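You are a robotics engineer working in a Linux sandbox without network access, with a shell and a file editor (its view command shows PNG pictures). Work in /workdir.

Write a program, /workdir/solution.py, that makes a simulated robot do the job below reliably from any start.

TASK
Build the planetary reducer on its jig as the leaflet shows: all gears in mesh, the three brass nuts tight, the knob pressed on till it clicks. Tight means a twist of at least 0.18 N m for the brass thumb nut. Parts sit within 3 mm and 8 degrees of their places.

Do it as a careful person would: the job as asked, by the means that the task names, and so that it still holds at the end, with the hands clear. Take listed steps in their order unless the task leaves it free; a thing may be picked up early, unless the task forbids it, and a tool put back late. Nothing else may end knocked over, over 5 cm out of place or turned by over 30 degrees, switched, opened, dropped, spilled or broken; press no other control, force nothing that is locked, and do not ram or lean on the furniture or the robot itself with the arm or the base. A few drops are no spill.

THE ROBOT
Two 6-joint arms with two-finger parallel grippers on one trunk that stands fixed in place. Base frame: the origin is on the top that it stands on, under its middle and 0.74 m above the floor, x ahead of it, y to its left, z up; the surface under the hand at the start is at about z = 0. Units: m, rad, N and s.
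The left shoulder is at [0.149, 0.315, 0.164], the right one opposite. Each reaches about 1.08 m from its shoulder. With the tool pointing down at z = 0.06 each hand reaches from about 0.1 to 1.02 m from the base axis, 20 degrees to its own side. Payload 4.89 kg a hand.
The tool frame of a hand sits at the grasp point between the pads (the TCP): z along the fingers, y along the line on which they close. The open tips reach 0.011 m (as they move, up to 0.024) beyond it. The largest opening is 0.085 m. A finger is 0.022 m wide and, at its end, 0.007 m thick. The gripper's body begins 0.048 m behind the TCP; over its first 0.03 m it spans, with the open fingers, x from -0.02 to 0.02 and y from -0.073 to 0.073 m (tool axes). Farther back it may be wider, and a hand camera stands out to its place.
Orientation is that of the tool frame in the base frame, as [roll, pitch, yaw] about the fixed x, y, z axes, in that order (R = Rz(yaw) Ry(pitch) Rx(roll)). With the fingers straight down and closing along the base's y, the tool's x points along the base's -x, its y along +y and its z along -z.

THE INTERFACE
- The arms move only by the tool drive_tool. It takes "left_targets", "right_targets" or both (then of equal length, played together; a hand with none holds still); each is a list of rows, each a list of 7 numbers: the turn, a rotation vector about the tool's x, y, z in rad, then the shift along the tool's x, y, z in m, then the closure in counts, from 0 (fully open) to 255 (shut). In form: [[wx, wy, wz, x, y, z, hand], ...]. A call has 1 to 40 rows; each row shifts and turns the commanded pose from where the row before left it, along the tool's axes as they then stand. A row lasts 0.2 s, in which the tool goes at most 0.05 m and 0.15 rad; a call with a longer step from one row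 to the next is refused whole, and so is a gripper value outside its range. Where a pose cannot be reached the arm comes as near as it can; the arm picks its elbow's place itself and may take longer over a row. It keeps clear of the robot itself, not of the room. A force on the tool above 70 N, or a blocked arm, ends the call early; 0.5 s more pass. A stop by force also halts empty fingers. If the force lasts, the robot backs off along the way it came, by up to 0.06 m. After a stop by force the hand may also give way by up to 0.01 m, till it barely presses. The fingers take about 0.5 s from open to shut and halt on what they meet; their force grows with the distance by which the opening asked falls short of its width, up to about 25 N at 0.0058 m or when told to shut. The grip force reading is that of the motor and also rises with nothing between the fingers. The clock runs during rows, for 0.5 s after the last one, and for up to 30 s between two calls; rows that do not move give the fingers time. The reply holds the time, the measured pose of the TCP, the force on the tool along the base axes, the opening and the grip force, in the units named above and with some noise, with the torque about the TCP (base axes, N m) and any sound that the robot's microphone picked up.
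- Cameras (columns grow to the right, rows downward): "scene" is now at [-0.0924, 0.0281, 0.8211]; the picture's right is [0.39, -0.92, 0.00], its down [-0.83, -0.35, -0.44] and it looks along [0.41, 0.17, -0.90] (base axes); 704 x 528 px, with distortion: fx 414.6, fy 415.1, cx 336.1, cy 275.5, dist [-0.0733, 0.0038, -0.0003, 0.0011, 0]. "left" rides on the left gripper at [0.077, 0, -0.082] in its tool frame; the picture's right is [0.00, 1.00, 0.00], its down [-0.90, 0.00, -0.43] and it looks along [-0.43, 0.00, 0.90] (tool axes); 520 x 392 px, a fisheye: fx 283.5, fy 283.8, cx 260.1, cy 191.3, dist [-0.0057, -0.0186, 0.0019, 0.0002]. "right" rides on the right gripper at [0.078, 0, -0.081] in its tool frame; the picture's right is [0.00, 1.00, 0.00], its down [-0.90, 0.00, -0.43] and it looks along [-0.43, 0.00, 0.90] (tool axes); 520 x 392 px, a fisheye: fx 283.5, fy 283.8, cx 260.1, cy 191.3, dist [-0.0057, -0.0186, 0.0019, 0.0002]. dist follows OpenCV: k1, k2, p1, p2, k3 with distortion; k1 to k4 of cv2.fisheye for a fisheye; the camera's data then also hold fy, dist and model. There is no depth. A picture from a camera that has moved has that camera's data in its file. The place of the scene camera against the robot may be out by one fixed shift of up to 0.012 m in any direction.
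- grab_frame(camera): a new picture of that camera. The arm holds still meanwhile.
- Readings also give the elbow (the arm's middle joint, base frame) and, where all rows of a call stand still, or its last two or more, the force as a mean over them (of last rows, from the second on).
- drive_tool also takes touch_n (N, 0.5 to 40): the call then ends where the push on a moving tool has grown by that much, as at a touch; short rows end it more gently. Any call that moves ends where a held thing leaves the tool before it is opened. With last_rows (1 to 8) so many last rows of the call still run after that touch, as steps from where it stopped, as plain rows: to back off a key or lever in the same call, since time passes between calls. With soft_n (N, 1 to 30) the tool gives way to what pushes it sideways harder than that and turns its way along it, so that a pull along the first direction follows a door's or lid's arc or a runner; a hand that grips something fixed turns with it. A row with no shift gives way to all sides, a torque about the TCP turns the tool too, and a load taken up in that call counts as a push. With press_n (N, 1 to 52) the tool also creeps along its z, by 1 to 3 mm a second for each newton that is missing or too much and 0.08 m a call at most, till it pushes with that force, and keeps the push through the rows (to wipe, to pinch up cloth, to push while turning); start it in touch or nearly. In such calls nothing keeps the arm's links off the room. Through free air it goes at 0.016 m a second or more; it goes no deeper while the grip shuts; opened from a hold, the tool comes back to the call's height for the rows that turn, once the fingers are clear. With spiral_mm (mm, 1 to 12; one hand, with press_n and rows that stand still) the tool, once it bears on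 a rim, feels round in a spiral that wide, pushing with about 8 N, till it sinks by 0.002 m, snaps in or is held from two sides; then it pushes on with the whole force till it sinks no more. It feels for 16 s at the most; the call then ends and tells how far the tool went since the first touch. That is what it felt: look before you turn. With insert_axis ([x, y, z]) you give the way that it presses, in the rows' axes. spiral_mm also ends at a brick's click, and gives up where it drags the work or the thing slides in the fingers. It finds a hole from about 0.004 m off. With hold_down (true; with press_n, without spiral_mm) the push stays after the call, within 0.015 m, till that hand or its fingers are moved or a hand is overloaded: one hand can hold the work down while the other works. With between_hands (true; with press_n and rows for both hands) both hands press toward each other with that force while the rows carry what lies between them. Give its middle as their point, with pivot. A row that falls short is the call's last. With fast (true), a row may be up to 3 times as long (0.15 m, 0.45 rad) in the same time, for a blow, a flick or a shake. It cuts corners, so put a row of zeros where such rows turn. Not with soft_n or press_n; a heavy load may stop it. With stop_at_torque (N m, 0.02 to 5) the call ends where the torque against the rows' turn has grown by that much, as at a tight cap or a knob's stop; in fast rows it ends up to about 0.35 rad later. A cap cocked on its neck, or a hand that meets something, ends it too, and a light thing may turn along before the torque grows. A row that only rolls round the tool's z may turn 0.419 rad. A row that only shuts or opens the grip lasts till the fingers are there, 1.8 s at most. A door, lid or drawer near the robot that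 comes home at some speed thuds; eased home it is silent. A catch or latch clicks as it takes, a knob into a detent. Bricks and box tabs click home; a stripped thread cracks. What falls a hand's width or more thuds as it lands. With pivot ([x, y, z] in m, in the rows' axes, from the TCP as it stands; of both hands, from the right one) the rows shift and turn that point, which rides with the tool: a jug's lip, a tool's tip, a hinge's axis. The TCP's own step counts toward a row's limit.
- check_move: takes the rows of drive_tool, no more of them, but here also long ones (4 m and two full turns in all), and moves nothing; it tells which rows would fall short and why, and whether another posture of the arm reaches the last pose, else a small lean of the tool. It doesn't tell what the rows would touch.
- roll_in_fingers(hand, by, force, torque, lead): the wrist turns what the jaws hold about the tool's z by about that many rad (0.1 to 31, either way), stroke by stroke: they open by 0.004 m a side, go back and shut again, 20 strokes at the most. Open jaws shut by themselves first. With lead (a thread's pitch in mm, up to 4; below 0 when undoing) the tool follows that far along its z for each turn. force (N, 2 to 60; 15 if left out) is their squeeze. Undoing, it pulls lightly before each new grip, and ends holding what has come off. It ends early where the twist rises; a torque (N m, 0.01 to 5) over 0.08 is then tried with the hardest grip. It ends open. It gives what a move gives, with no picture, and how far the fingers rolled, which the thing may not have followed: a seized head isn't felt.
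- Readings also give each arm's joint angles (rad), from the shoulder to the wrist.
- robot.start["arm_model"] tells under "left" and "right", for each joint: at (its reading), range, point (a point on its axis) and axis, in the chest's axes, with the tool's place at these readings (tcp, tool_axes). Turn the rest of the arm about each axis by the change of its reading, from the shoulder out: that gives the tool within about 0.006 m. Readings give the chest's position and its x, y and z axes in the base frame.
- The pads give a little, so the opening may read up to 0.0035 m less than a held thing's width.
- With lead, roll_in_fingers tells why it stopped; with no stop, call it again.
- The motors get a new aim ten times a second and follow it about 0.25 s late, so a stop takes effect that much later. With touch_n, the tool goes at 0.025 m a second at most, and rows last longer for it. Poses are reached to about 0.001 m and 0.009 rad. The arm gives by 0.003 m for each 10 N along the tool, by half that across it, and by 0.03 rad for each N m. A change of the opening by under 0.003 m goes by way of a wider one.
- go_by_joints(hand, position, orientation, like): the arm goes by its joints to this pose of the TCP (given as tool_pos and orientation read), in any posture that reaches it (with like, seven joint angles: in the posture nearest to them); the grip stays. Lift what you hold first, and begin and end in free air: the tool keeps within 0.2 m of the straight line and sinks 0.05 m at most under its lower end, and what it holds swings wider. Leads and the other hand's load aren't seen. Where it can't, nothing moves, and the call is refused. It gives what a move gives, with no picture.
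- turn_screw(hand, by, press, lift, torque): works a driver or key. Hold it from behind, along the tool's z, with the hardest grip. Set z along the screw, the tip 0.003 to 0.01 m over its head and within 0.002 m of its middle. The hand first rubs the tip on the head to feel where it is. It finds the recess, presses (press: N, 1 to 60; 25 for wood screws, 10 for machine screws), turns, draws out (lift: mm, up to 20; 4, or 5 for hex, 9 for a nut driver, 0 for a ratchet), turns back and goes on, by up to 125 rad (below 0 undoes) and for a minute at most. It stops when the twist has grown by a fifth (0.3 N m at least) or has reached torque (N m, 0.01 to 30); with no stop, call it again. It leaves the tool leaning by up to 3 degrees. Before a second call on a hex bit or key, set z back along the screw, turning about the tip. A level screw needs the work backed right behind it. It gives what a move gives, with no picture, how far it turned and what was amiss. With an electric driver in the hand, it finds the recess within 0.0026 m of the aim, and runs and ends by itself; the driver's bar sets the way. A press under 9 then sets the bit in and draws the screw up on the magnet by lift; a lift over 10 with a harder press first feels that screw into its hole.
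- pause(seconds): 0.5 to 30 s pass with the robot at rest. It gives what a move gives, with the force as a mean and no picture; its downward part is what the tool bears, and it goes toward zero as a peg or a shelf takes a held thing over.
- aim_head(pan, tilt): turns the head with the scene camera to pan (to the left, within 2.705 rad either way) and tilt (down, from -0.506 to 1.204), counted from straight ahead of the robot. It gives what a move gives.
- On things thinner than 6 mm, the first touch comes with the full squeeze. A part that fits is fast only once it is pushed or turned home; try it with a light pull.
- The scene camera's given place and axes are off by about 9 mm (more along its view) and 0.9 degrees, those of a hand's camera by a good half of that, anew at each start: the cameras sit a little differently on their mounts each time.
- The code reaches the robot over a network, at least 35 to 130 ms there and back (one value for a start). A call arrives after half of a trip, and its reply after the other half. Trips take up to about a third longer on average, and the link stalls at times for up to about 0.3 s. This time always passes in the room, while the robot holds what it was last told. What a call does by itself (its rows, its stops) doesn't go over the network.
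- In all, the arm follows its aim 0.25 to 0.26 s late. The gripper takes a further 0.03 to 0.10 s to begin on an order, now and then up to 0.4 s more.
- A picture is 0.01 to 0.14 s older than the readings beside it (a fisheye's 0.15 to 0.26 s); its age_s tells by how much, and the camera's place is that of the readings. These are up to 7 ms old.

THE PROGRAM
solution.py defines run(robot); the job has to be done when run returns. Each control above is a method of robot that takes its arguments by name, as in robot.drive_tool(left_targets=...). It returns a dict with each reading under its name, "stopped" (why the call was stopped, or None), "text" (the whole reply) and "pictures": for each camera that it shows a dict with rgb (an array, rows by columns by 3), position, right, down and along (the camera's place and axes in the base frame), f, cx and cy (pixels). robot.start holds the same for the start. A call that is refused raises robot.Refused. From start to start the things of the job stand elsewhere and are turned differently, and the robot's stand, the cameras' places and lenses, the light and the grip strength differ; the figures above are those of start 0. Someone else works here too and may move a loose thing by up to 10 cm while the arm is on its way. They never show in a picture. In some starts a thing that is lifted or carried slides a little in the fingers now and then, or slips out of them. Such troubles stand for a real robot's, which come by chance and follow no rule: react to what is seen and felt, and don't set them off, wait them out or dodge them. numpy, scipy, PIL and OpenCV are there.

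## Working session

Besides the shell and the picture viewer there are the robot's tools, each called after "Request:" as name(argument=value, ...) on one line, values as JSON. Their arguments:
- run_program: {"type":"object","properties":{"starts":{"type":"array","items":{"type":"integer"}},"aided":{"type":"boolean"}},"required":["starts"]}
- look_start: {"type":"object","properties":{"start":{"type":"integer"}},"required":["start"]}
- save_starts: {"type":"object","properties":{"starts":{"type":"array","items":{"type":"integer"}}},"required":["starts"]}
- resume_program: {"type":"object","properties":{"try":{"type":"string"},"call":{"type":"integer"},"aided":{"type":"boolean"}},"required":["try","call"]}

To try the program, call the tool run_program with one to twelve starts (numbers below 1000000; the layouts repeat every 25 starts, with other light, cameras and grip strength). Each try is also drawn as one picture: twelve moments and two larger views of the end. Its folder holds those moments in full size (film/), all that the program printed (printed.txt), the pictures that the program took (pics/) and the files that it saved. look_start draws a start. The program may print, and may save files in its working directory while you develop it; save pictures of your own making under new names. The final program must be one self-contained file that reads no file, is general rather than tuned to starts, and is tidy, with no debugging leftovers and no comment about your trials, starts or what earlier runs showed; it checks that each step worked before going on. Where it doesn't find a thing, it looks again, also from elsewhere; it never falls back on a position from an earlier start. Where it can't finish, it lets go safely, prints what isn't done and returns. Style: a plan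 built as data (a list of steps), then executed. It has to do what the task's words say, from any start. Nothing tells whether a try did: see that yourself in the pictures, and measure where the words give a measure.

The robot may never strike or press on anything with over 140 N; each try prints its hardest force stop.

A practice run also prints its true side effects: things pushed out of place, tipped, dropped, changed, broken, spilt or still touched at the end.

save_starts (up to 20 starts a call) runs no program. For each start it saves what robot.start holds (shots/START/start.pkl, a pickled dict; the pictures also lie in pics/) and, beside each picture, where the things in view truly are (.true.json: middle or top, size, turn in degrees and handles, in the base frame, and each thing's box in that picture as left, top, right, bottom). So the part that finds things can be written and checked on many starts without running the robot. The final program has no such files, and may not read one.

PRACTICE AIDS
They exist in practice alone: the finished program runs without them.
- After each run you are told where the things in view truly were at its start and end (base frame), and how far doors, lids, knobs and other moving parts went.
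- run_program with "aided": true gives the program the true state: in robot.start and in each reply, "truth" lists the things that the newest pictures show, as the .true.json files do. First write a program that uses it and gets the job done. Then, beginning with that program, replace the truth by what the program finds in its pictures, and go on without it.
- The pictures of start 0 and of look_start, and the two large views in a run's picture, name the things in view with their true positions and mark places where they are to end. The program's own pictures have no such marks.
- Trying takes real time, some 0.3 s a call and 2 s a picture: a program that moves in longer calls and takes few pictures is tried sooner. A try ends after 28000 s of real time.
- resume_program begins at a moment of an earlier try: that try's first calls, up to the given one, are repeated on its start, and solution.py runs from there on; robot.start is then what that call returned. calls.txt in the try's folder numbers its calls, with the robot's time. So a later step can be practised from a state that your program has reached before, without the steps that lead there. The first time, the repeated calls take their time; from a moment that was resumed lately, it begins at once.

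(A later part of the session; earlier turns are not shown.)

View /workdir/v/a.png

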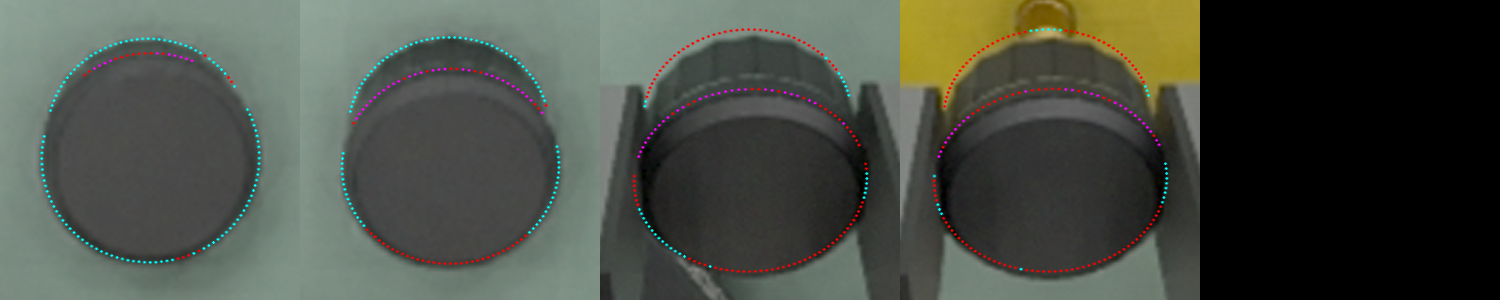

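```bash
cd /workdir && wc -l dev/src/*.py && ls
```

```text
  108 dev/src/0_head.py
  138 dev/src/1_shapes.py
  189 dev/src/2_vision.py
  128 dev/src/3_robot.py
  132 dev/src/3a_spotting.py
  162 dev/src/4_bench.py
  245 dev/src/5_arm.py
  161 dev/src/6_scout.py
  240 dev/src/7_handle.py
  337 dev/src/8_build.py
 1840 total
dev
pics
runs
shots
solution.py
start0
v
```

```bash
cd /workdir && cat dev/src/0_head.py dev/src/1_shapes.py dev/src/2_vision.py
```

```text
"""Builds the planetary reducer on its jig, in the leaflet's order.

The hand cameras survey the bench and are calibrated on the jig.  Every part is
located by fitting its outline to a close picture, measured again in the fingers
and put in under force guard.  Its height and a last picture show whether it sits.
Units are m, rad and N; places are in the base frame unless a name says otherwise.
"""
from collections import namedtuple
from dataclasses import dataclass

import cv2
import numpy as np
from scipy.optimize import least_squares
from scipy.spatial.transform import Rotation

TAU = 2 * np.pi
UP = np.array([0.0, 0.0, 1.0])


class Trouble(Exception):
    """Something did not go as planned; the step may be tried again."""


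class Blocked(Trouble):
    """A move has no clear way, or was stopped on it."""


class Missing(Trouble):
    """A thing was not found, wherever the cameras looked."""


class Slipped(Trouble):
    """The part is no longer in the fingers."""


# ---------------------------------------------------------------- geometry

def wrap(angle, period=TAU):
    return (angle + period / 2) % period - period / 2


def heading(angle):
    """Level unit vector, or vectors, at this angle from the base's x."""
    angle = np.asarray(angle, float)
    return np.stack([np.cos(angle), np.sin(angle), np.zeros_like(angle)], -1)


def turned(vector):
    return Rotation.from_rotvec(vector).as_matrix()


def pointing_down(yaw, lean=0.0):
    """Tool axes with the camera looking toward yaw and the fingers leaning that way."""
    return turned(yaw * UP) @ turned([0, -lean, 0]) @ np.diag([-1.0, 1.0, -1.0])


def norm(vectors):
    return np.linalg.norm(vectors, axis=-1)


@dataclass
class Pose:
    """A place p and axes R."""
    p: np.ndarray
    R: np.ndarray

    @staticmethod
    def level(x, y, z, yaw=0.0):
        return Pose(np.array([x, y, z], float), turned(yaw * UP))

    @property
    def yaw(self):
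        return np.arctan2(self.R[1, 0], self.R[0, 0])

    @property
    def tilt(self):
        return np.arccos(min(1.0, abs(self.R[2, 2])))

    def __matmul__(self, other):
        return Pose(self.p + self.R @ other.p, self.R @ other.R)

    def inverse(self):
        return Pose(-self.R.T @ self.p, self.R.T)

    def apply(self, points):
        return np.asarray(points) @ self.R.T + self.p

    def shifted(self, by):
        return Pose(self.p + by, self.R)

    def at_height(self, z):
        return self.shifted((z - self.p[2]) * UP)

    def spun(self, angle, about=None):
        """Turned about the upright line through a point, or through its own place."""
        about = self.p if about is None else about
        spin = turned(angle * UP)
        return Pose(about + spin @ (self.p - about), spin @ self.R)


def line(start, end, step=0.03, turn=0.13):
    """Evenly spaced poses on the straight way to end, without start."""
    spin = Rotation.from_matrix(start.R.T @ end.R).as_rotvec()
    count = int(np.ceil(max(norm(end.p - start.p) / step, norm(spin) / turn, 1e-9)))
    return [Pose(start.p + (end.p - start.p) * s, start.R @ turned(spin * s))
            for s in np.arange(1, count + 1) / count]


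# ---------------------------------------------------------------- the kit

STUD_RADIUS, PIN_RADIUS = 0.052, 0.024
STUD_TOP, JIG_TOP = 0.085, 0.014
MAT = 0.002  # the bench's mat hides this much of what stands on it
JIG_MIDDLE, JIG_HALF = np.array([0.0039, 0.0]), np.array([0.066, 0.068])
THIRDS = np.arange(3) * TAU / 3
TOOTH, RING_TOOTH = TAU / 12, TAU / 36


def resampled(polygon, spacing=0.0008):
    closed = np.vstack([polygon, polygon[:1]])
    run = np.concatenate([[0], np.cumsum(norm(np.diff(closed, axis=0)))])
    at = np.linspace(0, run[-1], int(run[-1] / spacing), endpoint=False)
    return np.stack([np.interp(at, run, closed[:, i]) for i in (0, 1)], -1)


def circle(radius, centre=(0, 0)):
    return np.asarray(centre)[:2] + radius * heading(np.linspace(0, TAU, 180, endpoint=False))[:, :2]


def toothed(count, flank):
    """Outline with a tooth along x; flank lists (radius, half width) from root to tip."""
    side = [(r, half / r) for r, half in flank]
    tooth = [(r, -a) for r, a in side] + side[::-1]
    return np.array([r * heading(a + k * TAU / count)[:2] for k in range(count) for r, a in tooth])


def rounded_plate(middle, half, radius):
    corners = middle + np.array([[1, 1], [-1, 1], [-1, -1], [1, -1]]) * (half - radius)
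    return np.vstack([circle(radius, corner)[45 * k:45 * k + 45] for k, corner in enumerate(corners)])


def eared():
    """The round outline with three ears, one along x, that housing, rings and cover share."""
    end = [STUD_RADIUS, 0] + 0.008 * heading(np.linspace(-1.38, 1.38, 25))[:, :2]
    third = np.vstack([end, 0.044 * heading(np.linspace(0.225, TAU / 3 - 0.225, 60))[:, :2]])
    return np.vstack([third @ turned(a * UP)[:2, :2].T for a in THIRDS])


class Shape:
    """A solid of upright prisms (bottom, top, outline, holes) and the edges it shows.

    posts are round prisms (centre, radius, bottom, top) whose sides count as edges too.
    period is the turn after which the solid looks the same; 0 for a round one.
    """
    CELL = 0.00025

    def __init__(self, prisms, posts=(), period=0.0):
        self.posts, self.period = posts, period
        prisms = list(prisms) + [(z0, z1, circle(r, c), []) for c, r, z0, z1 in posts]
        self.height = max(prism[1] for prism in prisms)
        self.radius = max(norm(prism[2]).max() for prism in prisms)
        self.middle = int(self.radius / self.CELL) + 4
        size = (2 * self.middle + 1,) * 2
        self.floor, self.roof = np.full(size, np.inf), np.full(size, -np.inf)
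        rims = []
        for z0, z1, outline, holes in prisms:
            contours = [outline] + [hole[::-1] for hole in holes]
            cells = [np.round((c / self.CELL + self.middle) * 16).astype(np.int32) for c in contours]
            inside = cv2.fillPoly(np.zeros(size, np.uint8), cells, 1, shift=4) > 0
            self.floor[inside] = np.minimum(self.floor[inside], z0)
            self.roof[inside] = np.maximum(self.roof[inside], z1)
            for contour in contours:
                points = resampled(contour, 0.0006 + self.radius / 80)
                along = np.roll(points, -1, 0) - np.roll(points, 1, 0)
                along /= norm(along)[:, None]
                for z, other in ((z1, z0), (z0, z1)):
                    rims.append(np.column_stack([points, np.full(len(points), z), along,
                                                 np.full(len(points), other - z)]))
        self.rims = np.vstack(rims)

    def top_near(self, point):
        """The highest rim that shut fingertips meet over this point."""
        return self.rims[norm(self.rims[:, :2] - point[:2]) < 0.016, 2].max()

    def covers(self, points, eye):
        """Which points the solid hides from the eye (both in its own frame)."""
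        rays = eye - points
        reach = np.minimum((self.height - points[:, 2]) / np.maximum(rays[:, 2], 1e-6), 1.0)
        shares = np.linspace(0.01, 1, 12 + int(self.height / 0.003))[:, None, None]
        way = points + shares * rays * reach[:, None]
        cells = np.clip(np.round(way[..., :2] / self.CELL).astype(int) + self.middle, 0, 2 * self.middle)
        column, row, z = cells[..., 0], cells[..., 1], way[..., 2]
        return ((self.floor[row, column] < z) & (z < self.roof[row, column] - 1e-5)).any(0)

    def edges(self, eye):
        """Points and directions of the edges seen from the eye, and which are outlines."""
        points, wall = self.rims[:, :3], self.rims[:, 5]
        along = np.column_stack([self.rims[:, 3:5], np.zeros(len(wall))])
        outward = np.cross(along, UP)
        rays = eye - points
        wall_seen = (outward * rays).sum(1) * np.abs(wall) / (rays * rays).sum(1)
        outline = (wall_seen < 0) == (wall < 0)
        keep = outline | (wall_seen > 0.014)
        found = [(points[keep], along[keep], outward[keep], outline[keep])]
        for centre, radius, z0, z1 in self.posts:
            across = np.cross(eye - centre, UP)
            across /= norm(across) + 1e-9
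            axis = centre + np.arange(z0 + 0.001, z1 - 0.001, 0.001)[:, None] * UP
            ones = np.ones((len(axis), 1))
            found += [(axis + radius * out, ones * UP, ones * out, ones[:, 0] > 0) for out in (across, -across)]
        points, along, outward, outline = (np.concatenate(column) for column in zip(*found))
        seen = ~self.covers(points + 0.0004 * outward, eye)
        return points[seen], along[seen], outline[seen]


def make_shapes():
    centre = np.zeros(3)
    studs, pins = STUD_RADIUS * heading(THIRDS), PIN_RADIUS * heading(THIRDS)
    ear_holes = [circle(0.0033, stud) for stud in studs]
    teeth = toothed(12, [(0.0099, 0.00185), (0.0116, 0.00155), (0.0133, 0.0008)])
    gaps = toothed(36, [(0.0345, 0.00223), (0.038, 0.00076)]) @ turned(RING_TOOTH / 2 * UP)[:2, :2]

    def carrier(disc, below):
        top = disc + 0.0052
        posts = [(pin, 0.0039, top, top + 0.0098) for pin in pins] + [(centre, 0.0026, top, top + 0.006)]
        return Shape([(disc, top, circle(0.0292), []), (0, disc, below, [])], posts, TAU / 3)

    return {
        "jig": Shape([(0, JIG_TOP, rounded_plate(JIG_MIDDLE, JIG_HALF, 0.008), [circle(0.012)])],
                     [(stud, 0.0027, JIG_TOP, STUD_TOP) for stud in studs], TAU),
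        "housing": Shape([(0, 0.017, eared(), ear_holes + [circle(0.037)]), (0, 0.005, circle(0.04), [circle(0.0104)]),
                          (0, 0.0102, circle(0.0209), [circle(0.0163)])], period=TAU / 3),
        "ring": Shape([(0, 0.019, eared(), ear_holes + [gaps])], period=TAU / 3),
        "cover": Shape([(0, 0.008, eared(), ear_holes + [circle(0.0055)])], period=TAU / 3),
        "bearing": Shape([(0, 0.013, circle(0.016), [circle(0.0075)]),
                          (0.013, 0.01301, circle(0.0134), [circle(0.0101)])]),
        "planet": Shape([(0, 0.012, teeth, [circle(0.0041)])], period=TOOTH),
        "sun": Shape([(0, 0.012, teeth, [])], [(centre, 0.005, 0.012, 0.023), (centre, 0.0039, 0.023, 0.0322)], TOOTH),
        "output carrier": carrier(0.022, circle(0.0074)),
        "middle carrier": carrier(0.0138, teeth),
        "nut": Shape([(0.0058, 0.0153, circle(0.0128), [circle(0.0031)]), (0, 0.0058, circle(0.006), [])]),
        "knob": Shape([(0, 0.016, circle(0.0149), [])]),
    }


SHAPES = make_shapes()
# ---------------------------------------------------------------- pictures

def in_sight(eye, points, balls, margin=0.0):
    """Which points no ball hides from the eye; margin widens the balls by that angle."""
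    rays, centres = points - eye, balls[:, :3] - eye
    length = norm(rays)[:, None]
    ahead = np.clip(rays @ centres.T / length, 0, None)
    miss = (centres * centres).sum(1) - ahead ** 2 - (balls[:, 3] + margin * ahead) ** 2
    return ~((miss < 0) & (ahead < length) & (norm(centres) > 0.06)).any(1)


class View:
    """A hand camera's picture.  mount corrects the camera's given place (shift, turn)."""

    def __init__(self, picture, mount, tool, balls):
        self.picture, self.tool, self.balls = picture, tool, balls
        self.rgb = picture["rgb"].astype(np.float32)
        self.tone = cv2.GaussianBlur(np.sqrt(self.rgb + 6), (0, 0), 0.6)
        axes = np.array([picture["right"], picture["down"], picture["along"]], float).T
        self.given = Pose(np.array(picture["position"], float), Rotation.from_matrix(axes).as_matrix())
        self.set_mount(mount)

    def set_mount(self, mount):
        self.camera = self.given @ Pose(mount[:3], turned(mount[3:]))

    def project(self, points):
        local = (points - self.camera.p) @ self.camera.R
        off_axis = norm(local[..., :2]) + 1e-12
        angle = np.arctan2(off_axis, local[..., 2])
        bent = angle * np.polyval([*self.picture["dist"][::-1], 1], np.minimum(angle, 1.3) ** 2)
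        focal = np.array([self.picture["f"], self.picture["fy"]])
        return local[..., :2] * (bent / off_axis)[..., None] * focal + [self.picture["cx"], self.picture["cy"]]

    def shows(self, points, margin=0.0):
        """Which points lie within the picture and are not behind the robot."""
        pixels = self.project(points)
        size = np.array(self.rgb.shape[1::-1])
        seen = (((pixels > 4) & (pixels < size - 5)).all(-1)
                & (norm(pixels - size / 2) < 0.54 * size[0]))
        seen[seen] = in_sight(self.camera.p, points[seen], self.balls, margin)
        return seen

    def sample(self, image, pixels):
        pixels = pixels.astype(np.float32)
        return cv2.remap(image, pixels[..., 0], pixels[..., 1], cv2.INTER_LINEAR)

    def contrast(self, pixels, normals):
        """How sharply the colour changes across an edge at these pixels."""
        return norm(self.sample(self.tone, pixels + 0.75 * normals)
                    - self.sample(self.tone, pixels - 0.75 * normals))

    def edges(self, shape, pose, screens=()):
        """The shape's visible edge points (own frame), their pixels, normals and outline flags.

        screens are (shape, pose) pairs that may stand in the way.
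        """
        points, along, outline = shape.edges(pose.inverse().apply(self.camera.p))
        points += np.maximum(MAT - pose.apply(points)[:, 2:], 0) * pose.R[2]
        placed = pose.apply(points)
        seen = self.shows(placed)
        for screen, at in screens:
            into = at.inverse()
            seen &= ~screen.covers(into.apply(placed), into.apply(self.camera.p))
        pixels = self.project(placed[seen])
        ahead = self.project(pose.apply(points[seen] + 0.0002 * along[seen])) - pixels
        normals = ahead[:, ::-1] * [1, -1] / (norm(ahead)[:, None] + 1e-12)
        return points[seen], pixels, normals, outline[seen]

    def trace(self, shape, pose, span, screens=()):
        """For each visible edge point, the sharpest edge within span pixels and its weight."""
        points, pixels, normals, outline = self.edges(shape, pose, screens)
        if len(points) < 12:
            raise Trouble("the part is hidden from the camera")
        offsets = np.arange(-span - 0.5, span + 0.51, 0.5)
        sharp = self.contrast(pixels[:, None] + offsets[:, None] * normals[:, None], normals[:, None])
        before, peak, after = sharp[:, :-2], sharp[:, 1:-1], sharp[:, 2:]
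        merit = np.where((peak >= before) & (peak > after), peak, 0) * np.exp(-(offsets[1:-1] / span) ** 2)
        best = np.arange(len(points)), merit.argmax(1)
        bend = np.minimum(before[best] - 2 * peak[best] + after[best], -1e-6)
        offset = offsets[1:-1][best[1]] + np.clip(0.25 * (before[best] - after[best]) / bend, -0.25, 0.25)
        weight = np.clip((peak[best] - FAINT_EDGE) / FAINT_EDGE, 0, 1) * (merit[best] > 0)
        return Trace(points, pixels + offset[:, None] * normals, normals, offset, weight, outline)


FAINT_EDGE = 0.2
Trace = namedtuple("Trace", "points pixels normals offset weight outline")
Fit = namedtuple("Fit", "pose support")


def spins(shape, pose, turn=None):
    """The pose turned about the shape's own axis, in small steps up to turn either way."""
    turn = shape.period / 2 if turn is None else turn
    count = 1 + 2 * int(np.ceil(turn * shape.radius / 0.0013))
    return [pose @ Pose.level(0, 0, 0, angle) for angle in np.linspace(-turn, turn, count)]


def search(view, shape, trials, span, screens=()):
    """The trial pose and level shift within span that put the shape's outline on edges."""
    step = 1.3 * norm(trials[0].p - view.camera.p) / view.picture["f"]
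    grid = np.arange(-np.ceil(span / step), np.ceil(span / step) + 1) * step
    shifts = np.array([(x, y, 0) for x in grid for y in grid])
    best, best_score = trials[0], -1
    for trial in trials:
        points, _, normals, outline = view.edges(shape, trial, screens)
        pick = np.flatnonzero(outline)[::1 + outline.sum() // 150]
        if len(pick) < 12:
            continue
        sharp = view.contrast(view.project(trial.apply(points[pick]) + shifts[:, None]), normals[pick])
        scores = (sharp / (sharp + 4 * FAINT_EDGE)).mean(1)
        if scores.max() > best_score:
            best, best_score = trial.shifted(shifts[scores.argmax()]), scores.max()
    return best


def fit(views, shape, pose, freedom, screens=(), mount=None, spans=(3, 2, 1.5, 1.5)):
    """Refines a pose on the edges in the views.

    freedom is how far it is likely off: three shifts and three turns, in the base's axes.
    With mount, that camera correction is refined too, in place.
    """
    scale = np.concatenate([freedom, np.zeros(6) if mount is None else [0.01] * 3 + [0.015] * 3])
    free = scale > 0
    first_mount = None if mount is None else mount.copy()

    def settle(values):
        change = np.zeros(12)
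        change[free] = values * scale[free]
        if mount is not None:
            mount[:] = first_mount + change[6:]
            for view in views:
                view.set_mount(mount)
        return Pose(pose.p + change[:3], turned(change[3:6]) @ pose.R)

    def misses(values):
        placed = settle(values)
        gaps = [((view.project(placed.apply(t.points)) - t.pixels) * t.normals).sum(1)
                for view, t in zip(views, traces)]
        gaps = np.concatenate(gaps)
        return np.concatenate([trust * np.sign(gaps) * np.sqrt(np.log1p((gaps / 0.5) ** 2)), values])

    values = np.zeros(free.sum())
    for span in spans:
        placed = settle(values)
        traces = [view.trace(shape, placed, span, screens) for view in views]
        trust = 0.5 * np.sqrt(np.concatenate([t.weight * np.where(t.outline, 1, 0.4) for t in traces]))
        values = least_squares(misses, values, max_nfev=10, ftol=1e-4).x
    placed = settle(values)
    return Fit(placed, min(support(view, shape, placed, screens) for view in views))


def likeliest(fits):
    return max(fits, key=lambda fit: fit.support)


def support(view, shape, pose, screens=()):
    """The share of the shape's outline that the picture bears out."""
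    trace = view.trace(shape, pose, 1.5, screens)
    return np.mean((trace.weight * (np.abs(trace.offset) < 0.9))[trace.outline])


ON_BENCH = np.array([0.003, 0.003, 0, 0, 0, 0.1])
TOPPLED = np.array([0.003, 0.003, 0.0005, 0.05, 0.05, 0.1])
# The tilts, in degrees, at which a kind comes to rest when it falls over.
RESTS = {"output carrier": (43,), "middle carrier": (40,), "nut": (40,)}


def resting(shape, middle, tilt, toward):
    """The pose of a shape that lies on the bench with its axis tilted toward a heading."""
    axes = turned(toward * UP) @ turned([0, tilt, 0])
    origin = middle - axes[:, 2] * shape.height / 2
    return Pose(origin, axes).at_height(-(shape.rims[:, :3] @ axes[2]).min())


def recognise(view, kind, middle, span, screens):
    """The best fit of a kind that stands or lies on the bench within span of a place."""
    shape = SHAPES[kind]
    try:
        start = search(view, shape, spins(shape, Pose.level(*middle[:2], 0)), span, screens)
        fits = [fit([view], shape, start, ON_BENCH, screens)]
        for tilt in np.radians(RESTS.get(kind, ()) if fits[0].support < 0.8 else ()):
            trials = [resting(shape, middle, tilt, toward) for toward in np.arange(36) * TAU / 36]
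            start = search(view, shape, trials, span, screens)
            start = search(view, shape, spins(shape, start), 0.002, screens)
            fits.append(fit([view], shape, start, TOPPLED, screens, spans=(4, 3, 2, 1.5)))
    except Trouble:
        return Fit(None, 0.0)
    return likeliest(fits)
```

```bash
cd /workdir && cat dev/src/3_robot.py dev/src/3a_spotting.py dev/src/4_bench.py
```

```text
# ---------------------------------------------------------------- the robot's body

OPEN = 0.0853
CAMERA_IN_TOOL = np.array([0.078, 0.0, -0.081])
CAMERA_PITCH = 0.443
SHOULDER_Z, UPPER_ARM, FOREARM = 0.164, 0.425, 0.392
SIDE_OFFSET, WRIST_LINK, HAND_LENGTH = 0.134, 0.1, 0.242


def tip_reach(width):
    """How far the fingertips stand beyond the TCP at this opening."""
    link = 0.05715
    return 0.0243 - link + np.sqrt(link ** 2 - (width / 2 - 0.0059) ** 2)


def hand_balls(width):
    """Balls (x, y, z, radius; tool frame) that fill the fingers, gripper and camera."""
    pad, tip = width / 2, tip_reach(width)
    finger = [(x, pad + 0.0035, tip - 0.0035, 0.0035) for x in (-0.008, 0, 0.008)]
    finger += [(x, pad + 0.007, tip - back, 0.007)
               for x in (-0.0045, 0.0045) for back in (0.013, 0.024, 0.035)]
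    finger += [(x, pad + 0.013, tip - 0.049, 0.012) for x in (-0.007, 0.007)]
    finger += [(0, pad + 0.025, tip - 0.060, 0.0135), (0, 0.045 + width / 6, -0.064, 0.0145)]
    finger += [(x, 0.021, -0.062, 0.014) for x in (-0.007, 0.007)]
    body = [(0, 0, -0.066, 0.018), (0, 0, -0.100, 0.04), (0, 0, -0.135, 0.04),
            (0.050, 0, -0.112, 0.018), (0.086, 0, -0.100, 0.023)]
    return np.array(finger + [(x, -y, z, r) for x, y, z, r in finger] + body)


def rod_balls(start, end, radius, count):
    """A row of balls for each pair of end points."""
    shares = np.linspace(0, 1, count)[:, None]
    centres = np.asarray(start)[..., None, :] * (1 - shares) + np.asarray(end)[..., None, :] * shares
    return np.concatenate([centres, np.full(centres.shape[:-1] + (1,), radius)], -1)


def ball_gaps(some, others):
    """For each of some balls, its gap to the nearest of the others."""
    a, b = some[..., :3], others[..., :3]
    squares = ((a * a).sum(-1)[..., :, None] + (b * b).sum(-1)[..., None, :]
               - 2 * a @ np.swapaxes(b, -1, -2))
    return (np.sqrt(np.maximum(squares, 0)) - others[..., None, :, 3]).min(-1) - some[..., 3]


class Chain:
    """Kinematics of one arm, in the posture it starts in; the left mirrors the right."""

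    def __init__(self, model):
        self.base = np.array([*model["point"][0][:2], 0.0])
        self.mirror = np.array([1.0, np.sign(model["axis"][0][2]), 1.0])
        self.low, self.high = np.delete(np.array(model["range"]), 2, axis=0).T

    def _links(self, q):
        ahead, side = heading(q[:, 0]), heading(q[:, 0] + TAU / 4)

        def in_plane(angle):
            return ahead * np.sin(angle)[:, None] + UP * np.cos(angle)[:, None]

        pitch = q[:, 1] + q[:, 2] - q[:, 3]
        link = in_plane(pitch + TAU / 4)
        z = -in_plane(pitch) * np.sin(q[:, 4:5]) + side * np.cos(q[:, 4:5])
        x = -link * np.cos(q[:, 5:]) - np.cross(z, link) * np.sin(q[:, 5:])
        shoulder = np.zeros_like(ahead) + SHOULDER_Z * UP
        elbow = shoulder + UPPER_ARM * in_plane(q[:, 1])
        wrist = elbow + FOREARM * in_plane(q[:, 1] + q[:, 2])
        points = [self.base + v * self.mirror for v in (shoulder, elbow, wrist)]
        return points + [v * self.mirror for v in (side, link, x, z)]

    def forward(self, q):
        """TCP places and axes for rows of joint angles."""
        _, _, wrist, side, link, x, z = self._links(q)
        places = wrist + SIDE_OFFSET * side + WRIST_LINK * link + HAND_LENGTH * z
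        return places, np.stack([x, np.cross(z, x), z], -1)

    def poses(self, q):
        return [Pose(p, R) for p, R in zip(*self.forward(q))]

    def inverse(self, poses, margin=0.05):
        """Rows of joint angles for the poses, or None if one is out of reach or within margin of a limit."""
        x, z = (np.array([pose.R[:, i] for pose in poses]) * self.mirror for i in (0, 2))
        hand = (np.array([pose.p for pose in poses]) - self.base) * self.mirror - HAND_LENGTH * z
        radius = norm(hand[:, :2])
        if radius.min() < SIDE_OFFSET + 0.02:
            return None
        pan = wrap(np.arctan2(hand[:, 1], hand[:, 0]) - np.arcsin(SIDE_OFFSET / radius))
        ahead, side = heading(pan), heading(pan + TAU / 4)
        link = np.cross(z, side)
        link /= norm(link)[:, None]
        wrist = hand - WRIST_LINK * link
        out, rise = (wrist * ahead).sum(1), wrist[:, 2] - SHOULDER_Z
        bend = (out ** 2 + rise ** 2 - UPPER_ARM ** 2 - FOREARM ** 2) / (2 * UPPER_ARM * FOREARM)
        if bend.max() > np.cos(6 * margin):
            return None
        elbow = np.arccos(np.maximum(bend, -1))
        lift = np.arctan2(out, rise) - np.arctan2(FOREARM * np.sin(elbow), UPPER_ARM + FOREARM * bend)
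        pitch = np.arctan2(-link[:, 2], (link * ahead).sum(1))
        roll = np.arctan2(-(x * np.cross(z, link)).sum(1), -(x * link).sum(1))
        q = np.stack([pan, lift, elbow, lift + elbow - pitch, np.arccos((z * side).sum(1)), roll], 1)
        within = (q > self.low + margin).all() and (q < self.high - margin).all()
        return q if within and np.abs(np.diff(q, axis=0)).max(initial=0) < 1 else None

    def balls(self, q, width):
        """Balls that fill the trunk end, the outer links and the hand, for each row of q."""
        shoulder, elbow, wrist, side, link, _, z = self._links(q)
        bend = wrist + SIDE_OFFSET * side
        inner = [rod_balls(shoulder - 0.16 * UP, shoulder - 0.15 * UP, 0.076, 1),
                 rod_balls(shoulder - 0.11 * UP, shoulder, 0.062, 4),
                 rod_balls(shoulder + 0.05 * side, shoulder + 0.15 * side, 0.062, 3),
                 rod_balls(shoulder + 0.138 * side, elbow + 0.138 * side, 0.052, 9)]
        outer = [rod_balls(elbow + 0.01 * side, elbow + 0.15 * side, 0.06, 4),
                 rod_balls(elbow + 0.007 * side, wrist + 0.007 * side, 0.042, 10),
                 rod_balls(wrist - 0.01 * side, bend, 0.043, 5)]
        head = [rod_balls(bend - 0.02 * link, bend + WRIST_LINK * link, 0.043, 4),
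                rod_balls(bend + WRIST_LINK * link - 0.02 * z, bend + WRIST_LINK * link + 0.08 * z, 0.043, 4)]
        hand = self.carried(q, hand_balls(width))
        return np.concatenate(inner, 1), np.concatenate(outer, 1), np.concatenate(head + [hand], 1)

    def carried(self, q, balls):
        """Balls given in the tool frame, as they lie for each row of q."""
        places, axes = self.forward(q)
        centres = places[:, None] + balls[:, :3] @ np.swapaxes(axes, 1, 2)
        return np.concatenate([centres, np.broadcast_to(balls[:, 3:], centres.shape[:2] + (1,))], -1)


MAST = np.concatenate(
    [rod_balls([0, 0, 0.08], [-0.1, 0, 0.8], 0.026, 24), [[-0.15, 0, 0.83, 0.13], [0, 0, 0.03, 0.04]],
     np.column_stack([0.035 * heading(np.arange(12) * TAU / 12) + 0.012 * UP, np.full(12, 0.017)])]
    + [rod_balls([-0.09, y, 0.066], [0.064, y, 0.066], 0.012, 12) for y in (-0.015, 0, 0.015)])


# ---------------------------------------------------------------- spotting parts by colour

# Bounds on the logarithms of red / green, blue / green and green, each against the bench's.
COLOURS = {
    "bench": ((-0.11, 0.085), (-0.11, 0.09), (-1.1, 0.9)),
    "dark": ((0.06, 0.27), (-0.05, 0.25), (-4.0, -0.3)),
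    "black": ((0.03, 0.3), (-0.15, 0.3), (-4.0, -0.55)),
    "grey": ((0.09, 0.3), (-0.03, 0.2), (-0.9, 0.9)),
    "reddish": ((0.17, 1.5), (-0.15, 0.25), (-2.5, 0.9)),
    "orange": ((0.5, 1.5), (-1.2, -0.05), (-2.0, 0.6)),
    "brass": ((0.15, 0.52), (-1.5, -0.3), (-2.0, 0.9)),
    "yellow": ((0.15, 0.45), (-4.0, -0.6), (-0.6, 0.9)),
    "green": ((-2.0, -0.2), (-1.5, -0.08), (-1.5, 0.6)),
}
# Colour, inner and outer radius and height of the face that a kind turns up; large kinds first.
# A sun gear passes for a nut and a toppled carrier for a knob until they are seen from close by.
FACES = {
    "jig": ("dark", 0.016, 0.066, 0.012),
    "cover": ("yellow", 0.007, 0.044, 0.006),
    "housing": ("grey", 0.010, 0.044, 0.015),
    "middle carrier": ("green", 0.005, 0.0295, 0.017),
    "output carrier": ("black", 0.005, 0.0295, 0.025),
    "ring": ("dark", 0.035, 0.044, 0.017),
    "planet": ("orange", 0.005, 0.0125, 0.010),
    "bearing": ("reddish", 0.008, 0.015, 0.011),
    "nut": ("brass", 0.004, 0.013, 0.012),
    "knob": ("black", 0.0, 0.015, 0.015),
}
ALIKE = {"nut": ["sun"], "knob": ["output carrier"]}
SURE = 0.76
CELL = 0.002
CORNER = np.array([-0.12, -0.6])
GRID = np.stack(np.meshgrid(np.arange(-0.12, 0.9, CELL), np.arange(-0.6, 1.1, CELL), [MAT],
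                            indexing="ij"), -1)[:, :, 0]


def against_bench(view):
    """The picture's colours as COLOURS counts them; the commonest greenish one is the bench's."""
    red, green, blue = np.log(cv2.GaussianBlur(view.rgb, (0, 0), 0.8) + 4).transpose(2, 0, 1)
    colours = np.dstack([red - green, blue - green, green])
    some = colours[::2, ::2].reshape(-1, 3)
    some = some[(some[:, 0] + some[:, 1] < -0.18) & (np.abs(some[:, :2] + 0.17).max(1) < 0.27) & (some[:, 2] > 3.6)]
    if len(some) < 100:
        raise Trouble("the picture shows no bench")
    counts, reds, blues = np.histogram2d(some[:, 0], some[:, 1], bins=36)
    i, j = np.unravel_index(cv2.GaussianBlur(counts, (0, 0), 1).argmax(), counts.shape)
    return colours - np.median(some[norm(some[:, :2] - [reds[i], blues[j]]) < 0.06], axis=0)


def has_colour(colours, name):
    return cv2.inRange(colours, *zip(*COLOURS[name])) > 0


class Plan:
    """A picture laid flat on the bench's grid."""

    def __init__(self, view):
        self.eye = view.camera.p
        reach = 1.2 * self.eye[2]
        first, last = (np.maximum((self.eye[:2] + side - CORNER) / CELL, 0).astype(int) for side in (-reach, reach))
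        self.window = np.s_[first[0]:last[0], first[1]:last[1]]
        self.points = GRID[self.window]
        self.colours = view.sample(against_bench(view), view.project(self.points))
        coarse = view.shows(self.points[1::3, 1::3], 0.02)
        self.seen = cv2.resize(coarse.astype(np.uint8), self.points.shape[1::-1]) > 0
        self.seen &= norm(self.points[..., :2] - self.eye[:2]) < reach
        self.bare = self.seen & has_colour(self.colours, "bench")

    def outline(self, centre, radius, height, bottom=0.0):
        """The cells that an upright cylinder hides."""
        mask = np.zeros(self.seen.shape, np.uint8)
        for z in np.linspace(bottom, height, 4):
            scale = self.eye[2] / (self.eye[2] - z)
            cell = (self.eye + scale * (centre - self.eye) - self.points[0, 0]) / CELL
            cv2.circle(mask, (int(16 * cell[1]), int(16 * cell[0])), int(16 * scale * radius / CELL), 1, -1, shift=4)
        return mask > 0

    def share(self, mask, inner, outer):
        """The mask's share of a ring round each cell."""
        steps = np.arange(-int(outer / CELL), int(outer / CELL) + 1) * CELL
        radii = np.hypot(steps, steps[:, None])
        ring = ((radii >= inner) & (radii <= outer)).astype(np.float32)
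        return cv2.filter2D(mask.astype(np.float32), -1, ring / ring.sum(), borderType=cv2.BORDER_CONSTANT)

    def squareness(self, place):
        """How a dark square plate at this place is turned, within a quarter turn."""
        dark = cv2.GaussianBlur(has_colour(self.colours, "dark").astype(np.float32), (0, 0), 2)
        along_x, along_y = np.gradient(dark)
        slopes = (along_x + 1j * along_y)[self.outline(place, 0.09, JIG_TOP) & self.seen]
        return np.angle(np.sum(slopes ** 4)) / 4

    def place_of(self, point, height):
        """Where a thing stands whose face at this height hides this point of the bench."""
        return (point + (self.eye - point) * height / self.eye[2]) * [1, 1, 0]

    def spot(self, kind):
        """Yields the place and merit of what has this kind's face and bare bench around it."""
        colour, inner, outer, height = FACES[kind]
        scale = self.eye[2] / (self.eye[2] - height)
        coloured = has_colour(self.colours, colour) & self.seen
        face = self.share(coloured, inner * scale, outer * scale - 0.001)
        match = face - 0.6 * self.share(coloured, outer * scale + 0.001, outer * scale + 0.008)
        if kind == "ring":
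            match -= 0.6 * self.share(~self.bare, 0, inner * scale - 0.008)
        while match.max() > 0.42:
            cell = np.unravel_index(match.argmax(), match.shape)
            place = self.place_of(self.points[cell], height)
            match[self.outline(place, 1.7 * outer, height, height)] = 0
            body = self.outline(place, SHAPES[kind].radius + 0.002, height)
            rim = self.outline(place, SHAPES[kind].radius + 0.012, height) & ~body
            if self.seen[rim].mean() > 0.5:
                rim &= self.seen
                merit = min(face[cell] + 0.1, 1) * (0.2 + 0.8 * self.bare[rim].mean() - 1.2 * coloured[rim].mean())
                if merit > SURE:
                    self.seen &= ~self.outline(place, outer + 0.002, height)
                    yield place, float(merit)

    def patches(self, kind):
        """Yields the place and merit of each patch that might be this kind, hemmed in or toppled."""
        colour, inner, outer, height = FACES[kind]
        coloured = (has_colour(self.colours, colour) & self.seen).astype(np.uint8)
        coloured = cv2.morphologyEx(coloured, cv2.MORPH_OPEN, np.ones((3, 3)))
        _, labels, sizes, middles = cv2.connectedComponentsWithStats(coloured)
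        fill = sizes[:, cv2.CC_STAT_AREA] * CELL ** 2 / (np.pi * (outer ** 2 - inner ** 2))
        for label in np.flatnonzero((fill > 0.3) & (fill < 2.6)):
            near, far = (cv2.dilate((labels == label).astype(np.uint8), np.ones((n, n))) for n in (5, 11))
            around = self.bare[far > near].mean()
            if around > 0.4:
                column, row = np.round(middles[label]).astype(int)
                yield self.place_of(self.points[row, column], height), float(SURE * around * min(fill[label] * 2, 1))


# ---------------------------------------------------------------- the bench

@dataclass(eq=False)
class Part:
    """A loose part as last seen on the bench; known once its outline was fitted from close by."""
    kind: str
    pose: Pose
    merit: float = 1.0
    known: bool = False

    @property
    def middle(self):
        return self.pose.apply(SHAPES[self.kind].height / 2 * UP)

    @property
    def face(self):
        return FACES["nut" if self.kind == "sun" else self.kind]

    @property
    def may_be(self):
        return [self.kind] if self.known else [self.kind, *ALIKE.get(self.kind, ())]

    def columns(self):
        """Upright cylinders (x, y, radius, top) that hold it."""
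        shape = SHAPES[self.kind]
        if self.pose.tilt > 0.1:
            return [(*self.middle[:2], shape.radius + 0.004, self.middle[2] + shape.radius)]
        if shape.radius < STUD_RADIUS or not self.known:
            return [(*self.pose.p[:2], shape.radius, shape.height)]
        ears = self.pose.apply(STUD_RADIUS * heading(THIRDS))
        return [(*self.pose.p[:2], 0.044, shape.height)] + [(*ear[:2], 0.009, shape.height) for ear in ears]


class Bench:
    """What is known of the bench: where it is bare, its walls, the jig and the loose parts."""
    LOW_THING, TALL_THING, LEAFLET_SLOPE, OWN_ROOM = 0.05, 0.26, 1.7, 0.33

    def __init__(self, walls, feet):
        self.walls, self.feet = walls, feet
        self.jig, self.mapped = None, False
        self.stack_top = JIG_TOP
        self.forget()

    def forget(self):
        self.bare = np.zeros(GRID.shape[:2], bool)
        self.parts = []
        self.update()

    def sure_parts(self):
        return [part for part in self.parts if part.merit > SURE]

    def jig_gap(self, points):
        """Level distance from the jig's plate; below 0 over it."""
        beyond = np.abs(self.jig.inverse().apply(points)[..., :2] - JIG_MIDDLE) - JIG_HALF
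        return norm(np.maximum(beyond, 0)) + np.minimum(beyond.max(-1), 0)

    def take_in(self, view):
        """Adds what a picture shows and drops the parts that it shows to be gone."""
        plan = Plan(view)
        if self.jig is not None:
            plan.seen &= ~plan.outline(self.jig.p, 0.064, self.stack_top)
            for z in (0, JIG_TOP):
                plan.seen &= self.jig_gap(plan.points + (plan.eye - plan.points) * z / plan.eye[2]) > 0.002
        bare = cv2.erode(plan.bare.astype(np.uint8), np.ones((2, 2))) > 0
        self.bare[plan.window] |= bare & (self.tall[plan.window] > 0) if self.mapped else bare
        for part in list(self.parts):
            colour, _, outer, height = part.face
            cells = plan.outline(part.middle, outer, height, height)
            if cells.any() and plan.seen[cells].mean() > 0.8 and has_colour(plan.colours, colour)[cells].mean() < 0.2:
                self.parts.remove(part)
        for finder in (plan.spot, plan.patches):
            for kind in list(FACES)[self.jig is not None:]:
                for place, merit in finder(kind):
                    self.note(Part(kind, Pose.level(*place), merit))
        self.update()

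    def note(self, new):
        """Lists a sighting, unless a likelier or larger part stands in its place."""
        def rank(part):
            return part.merit > SURE, part.face[2], part.merit

        if ball_gaps(np.array([[*new.pose.p, 0]]), self.feet)[0] < 0.015:
            return
        rivals = [part for part in self.parts
                  if norm((part.middle - new.middle)[:2]) < 0.9 * max(part.face[2], new.face[2]) + 0.008]
        if new.merit <= SURE:
            rivals = [part for part in rivals if part.merit > SURE or part.kind == new.kind]
        if not any(rank(part) > rank(new) or part.known for part in rivals):
            self.parts = [part for part in self.parts if part not in rivals] + [new]

    def confirm(self, part):
        """Lists a part whose outline was fitted, in the place of all sightings there."""
        reach = max(0.02, 0.8 * part.face[2])
        self.parts = [other for other in self.parts if norm((other.middle - part.middle)[:2]) > reach] + [part]
        self.update()

    def cells(self, points):
        cells = np.clip(np.round((points[..., :2] - CORNER) / CELL).astype(int), 0, np.array(self.bare.shape) - 1)
        return cells[..., 0], cells[..., 1]

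    def tall_gap(self, points):
        return self.tall[self.cells(points)]

    def signed_distance(self, taken):
        inside, outside = (cv2.distanceTransform(m.astype(np.uint8), cv2.DIST_L2, 5) for m in (taken, ~taken))
        return np.clip((outside - inside) * CELL, -1, 1)

    def paint(self, cells, part, value):
        """Sets the cells under and just round a part."""
        shape = SHAPES[part.kind]
        row, column = np.round((part.middle[:2] - CORNER) / CELL).astype(int).tolist()
        cv2.circle(cells.view(np.uint8), (column, row), int((shape.radius + 0.004 + 0.2 * shape.height) / CELL), value, -1)

    def take_away(self, part):
        self.parts.remove(part)
        self.paint(self.bare, part, 1)
        self.update()

    def update(self):
        """Whatever is neither bare bench nor a known thing counts as an obstacle.

        Once the bench is mapped the walls and the tall things stay, for a low view can see under them.
        """
        unknown = cv2.morphologyEx((~self.bare).astype(np.uint8), cv2.MORPH_CLOSE, np.ones((3, 3)))
        for part in self.sure_parts():
            self.paint(unknown, part, 0)
        if self.jig is not None:
            unknown[self.jig_gap(GRID) < 0.008] = 0
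        self.unknown = cv2.morphologyEx(unknown, cv2.MORPH_OPEN, np.ones((5, 5))) > 0
        self.low = self.signed_distance(self.unknown)
        if self.mapped:
            return
        for axis in (0, 1):
            wide = np.flatnonzero(self.bare.sum(1 - axis) * CELL > 0.08)
            if len(wide):
                self.walls[axis] = max(self.walls[axis], CORNER[axis] + wide[-1] * CELL - 0.02)
        broad = cv2.morphologyEx(unknown, cv2.MORPH_CLOSE, np.ones((9, 9)))
        broad = cv2.morphologyEx(broad, cv2.MORPH_OPEN, np.ones((55, 55)))
        broad[GRID[..., 0] < self.OWN_ROOM] = 0
        self.tall = self.signed_distance(broad > 0)

    def gaps(self, balls, ignore=None):
        """Each ball's gap to the nearest thing.  Broad obstacles may lean back like the leaflet.

        ignore is a part, or the jig for what is stacked on it.
        """
        centres, z = balls[..., :3], balls[..., 2]
        low, tall = self.low[self.cells(centres)], self.tall_gap(centres)
        gaps = [(self.walls - centres[..., :2]).min(-1), np.maximum(low, z - self.LOW_THING),
                np.maximum((z + self.LEAFLET_SLOPE * tall) / np.hypot(1, self.LEAFLET_SLOPE), z - self.TALL_THING)]
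        columns = [column for part in self.sure_parts() if part is not ignore for column in part.columns()]
        if self.jig is not None:
            gaps.append(np.maximum(self.jig_gap(centres), z - JIG_TOP))
            columns += [(*stud[:2], 0.003, STUD_TOP) for stud in self.jig.apply(STUD_RADIUS * heading(THIRDS))]
            if ignore is not self.jig:
                columns.append((*self.jig.p[:2], 0.065, self.stack_top))
        for x, y, radius, top in columns:
            aside, above = np.hypot(centres[..., 0] - x, centres[..., 1] - y) - radius, z - top
            gaps.append(np.where((aside > 0) & (above > 0), np.hypot(aside, above), np.maximum(aside, above)))
        return np.min(gaps, axis=0) - balls[..., 3]
```

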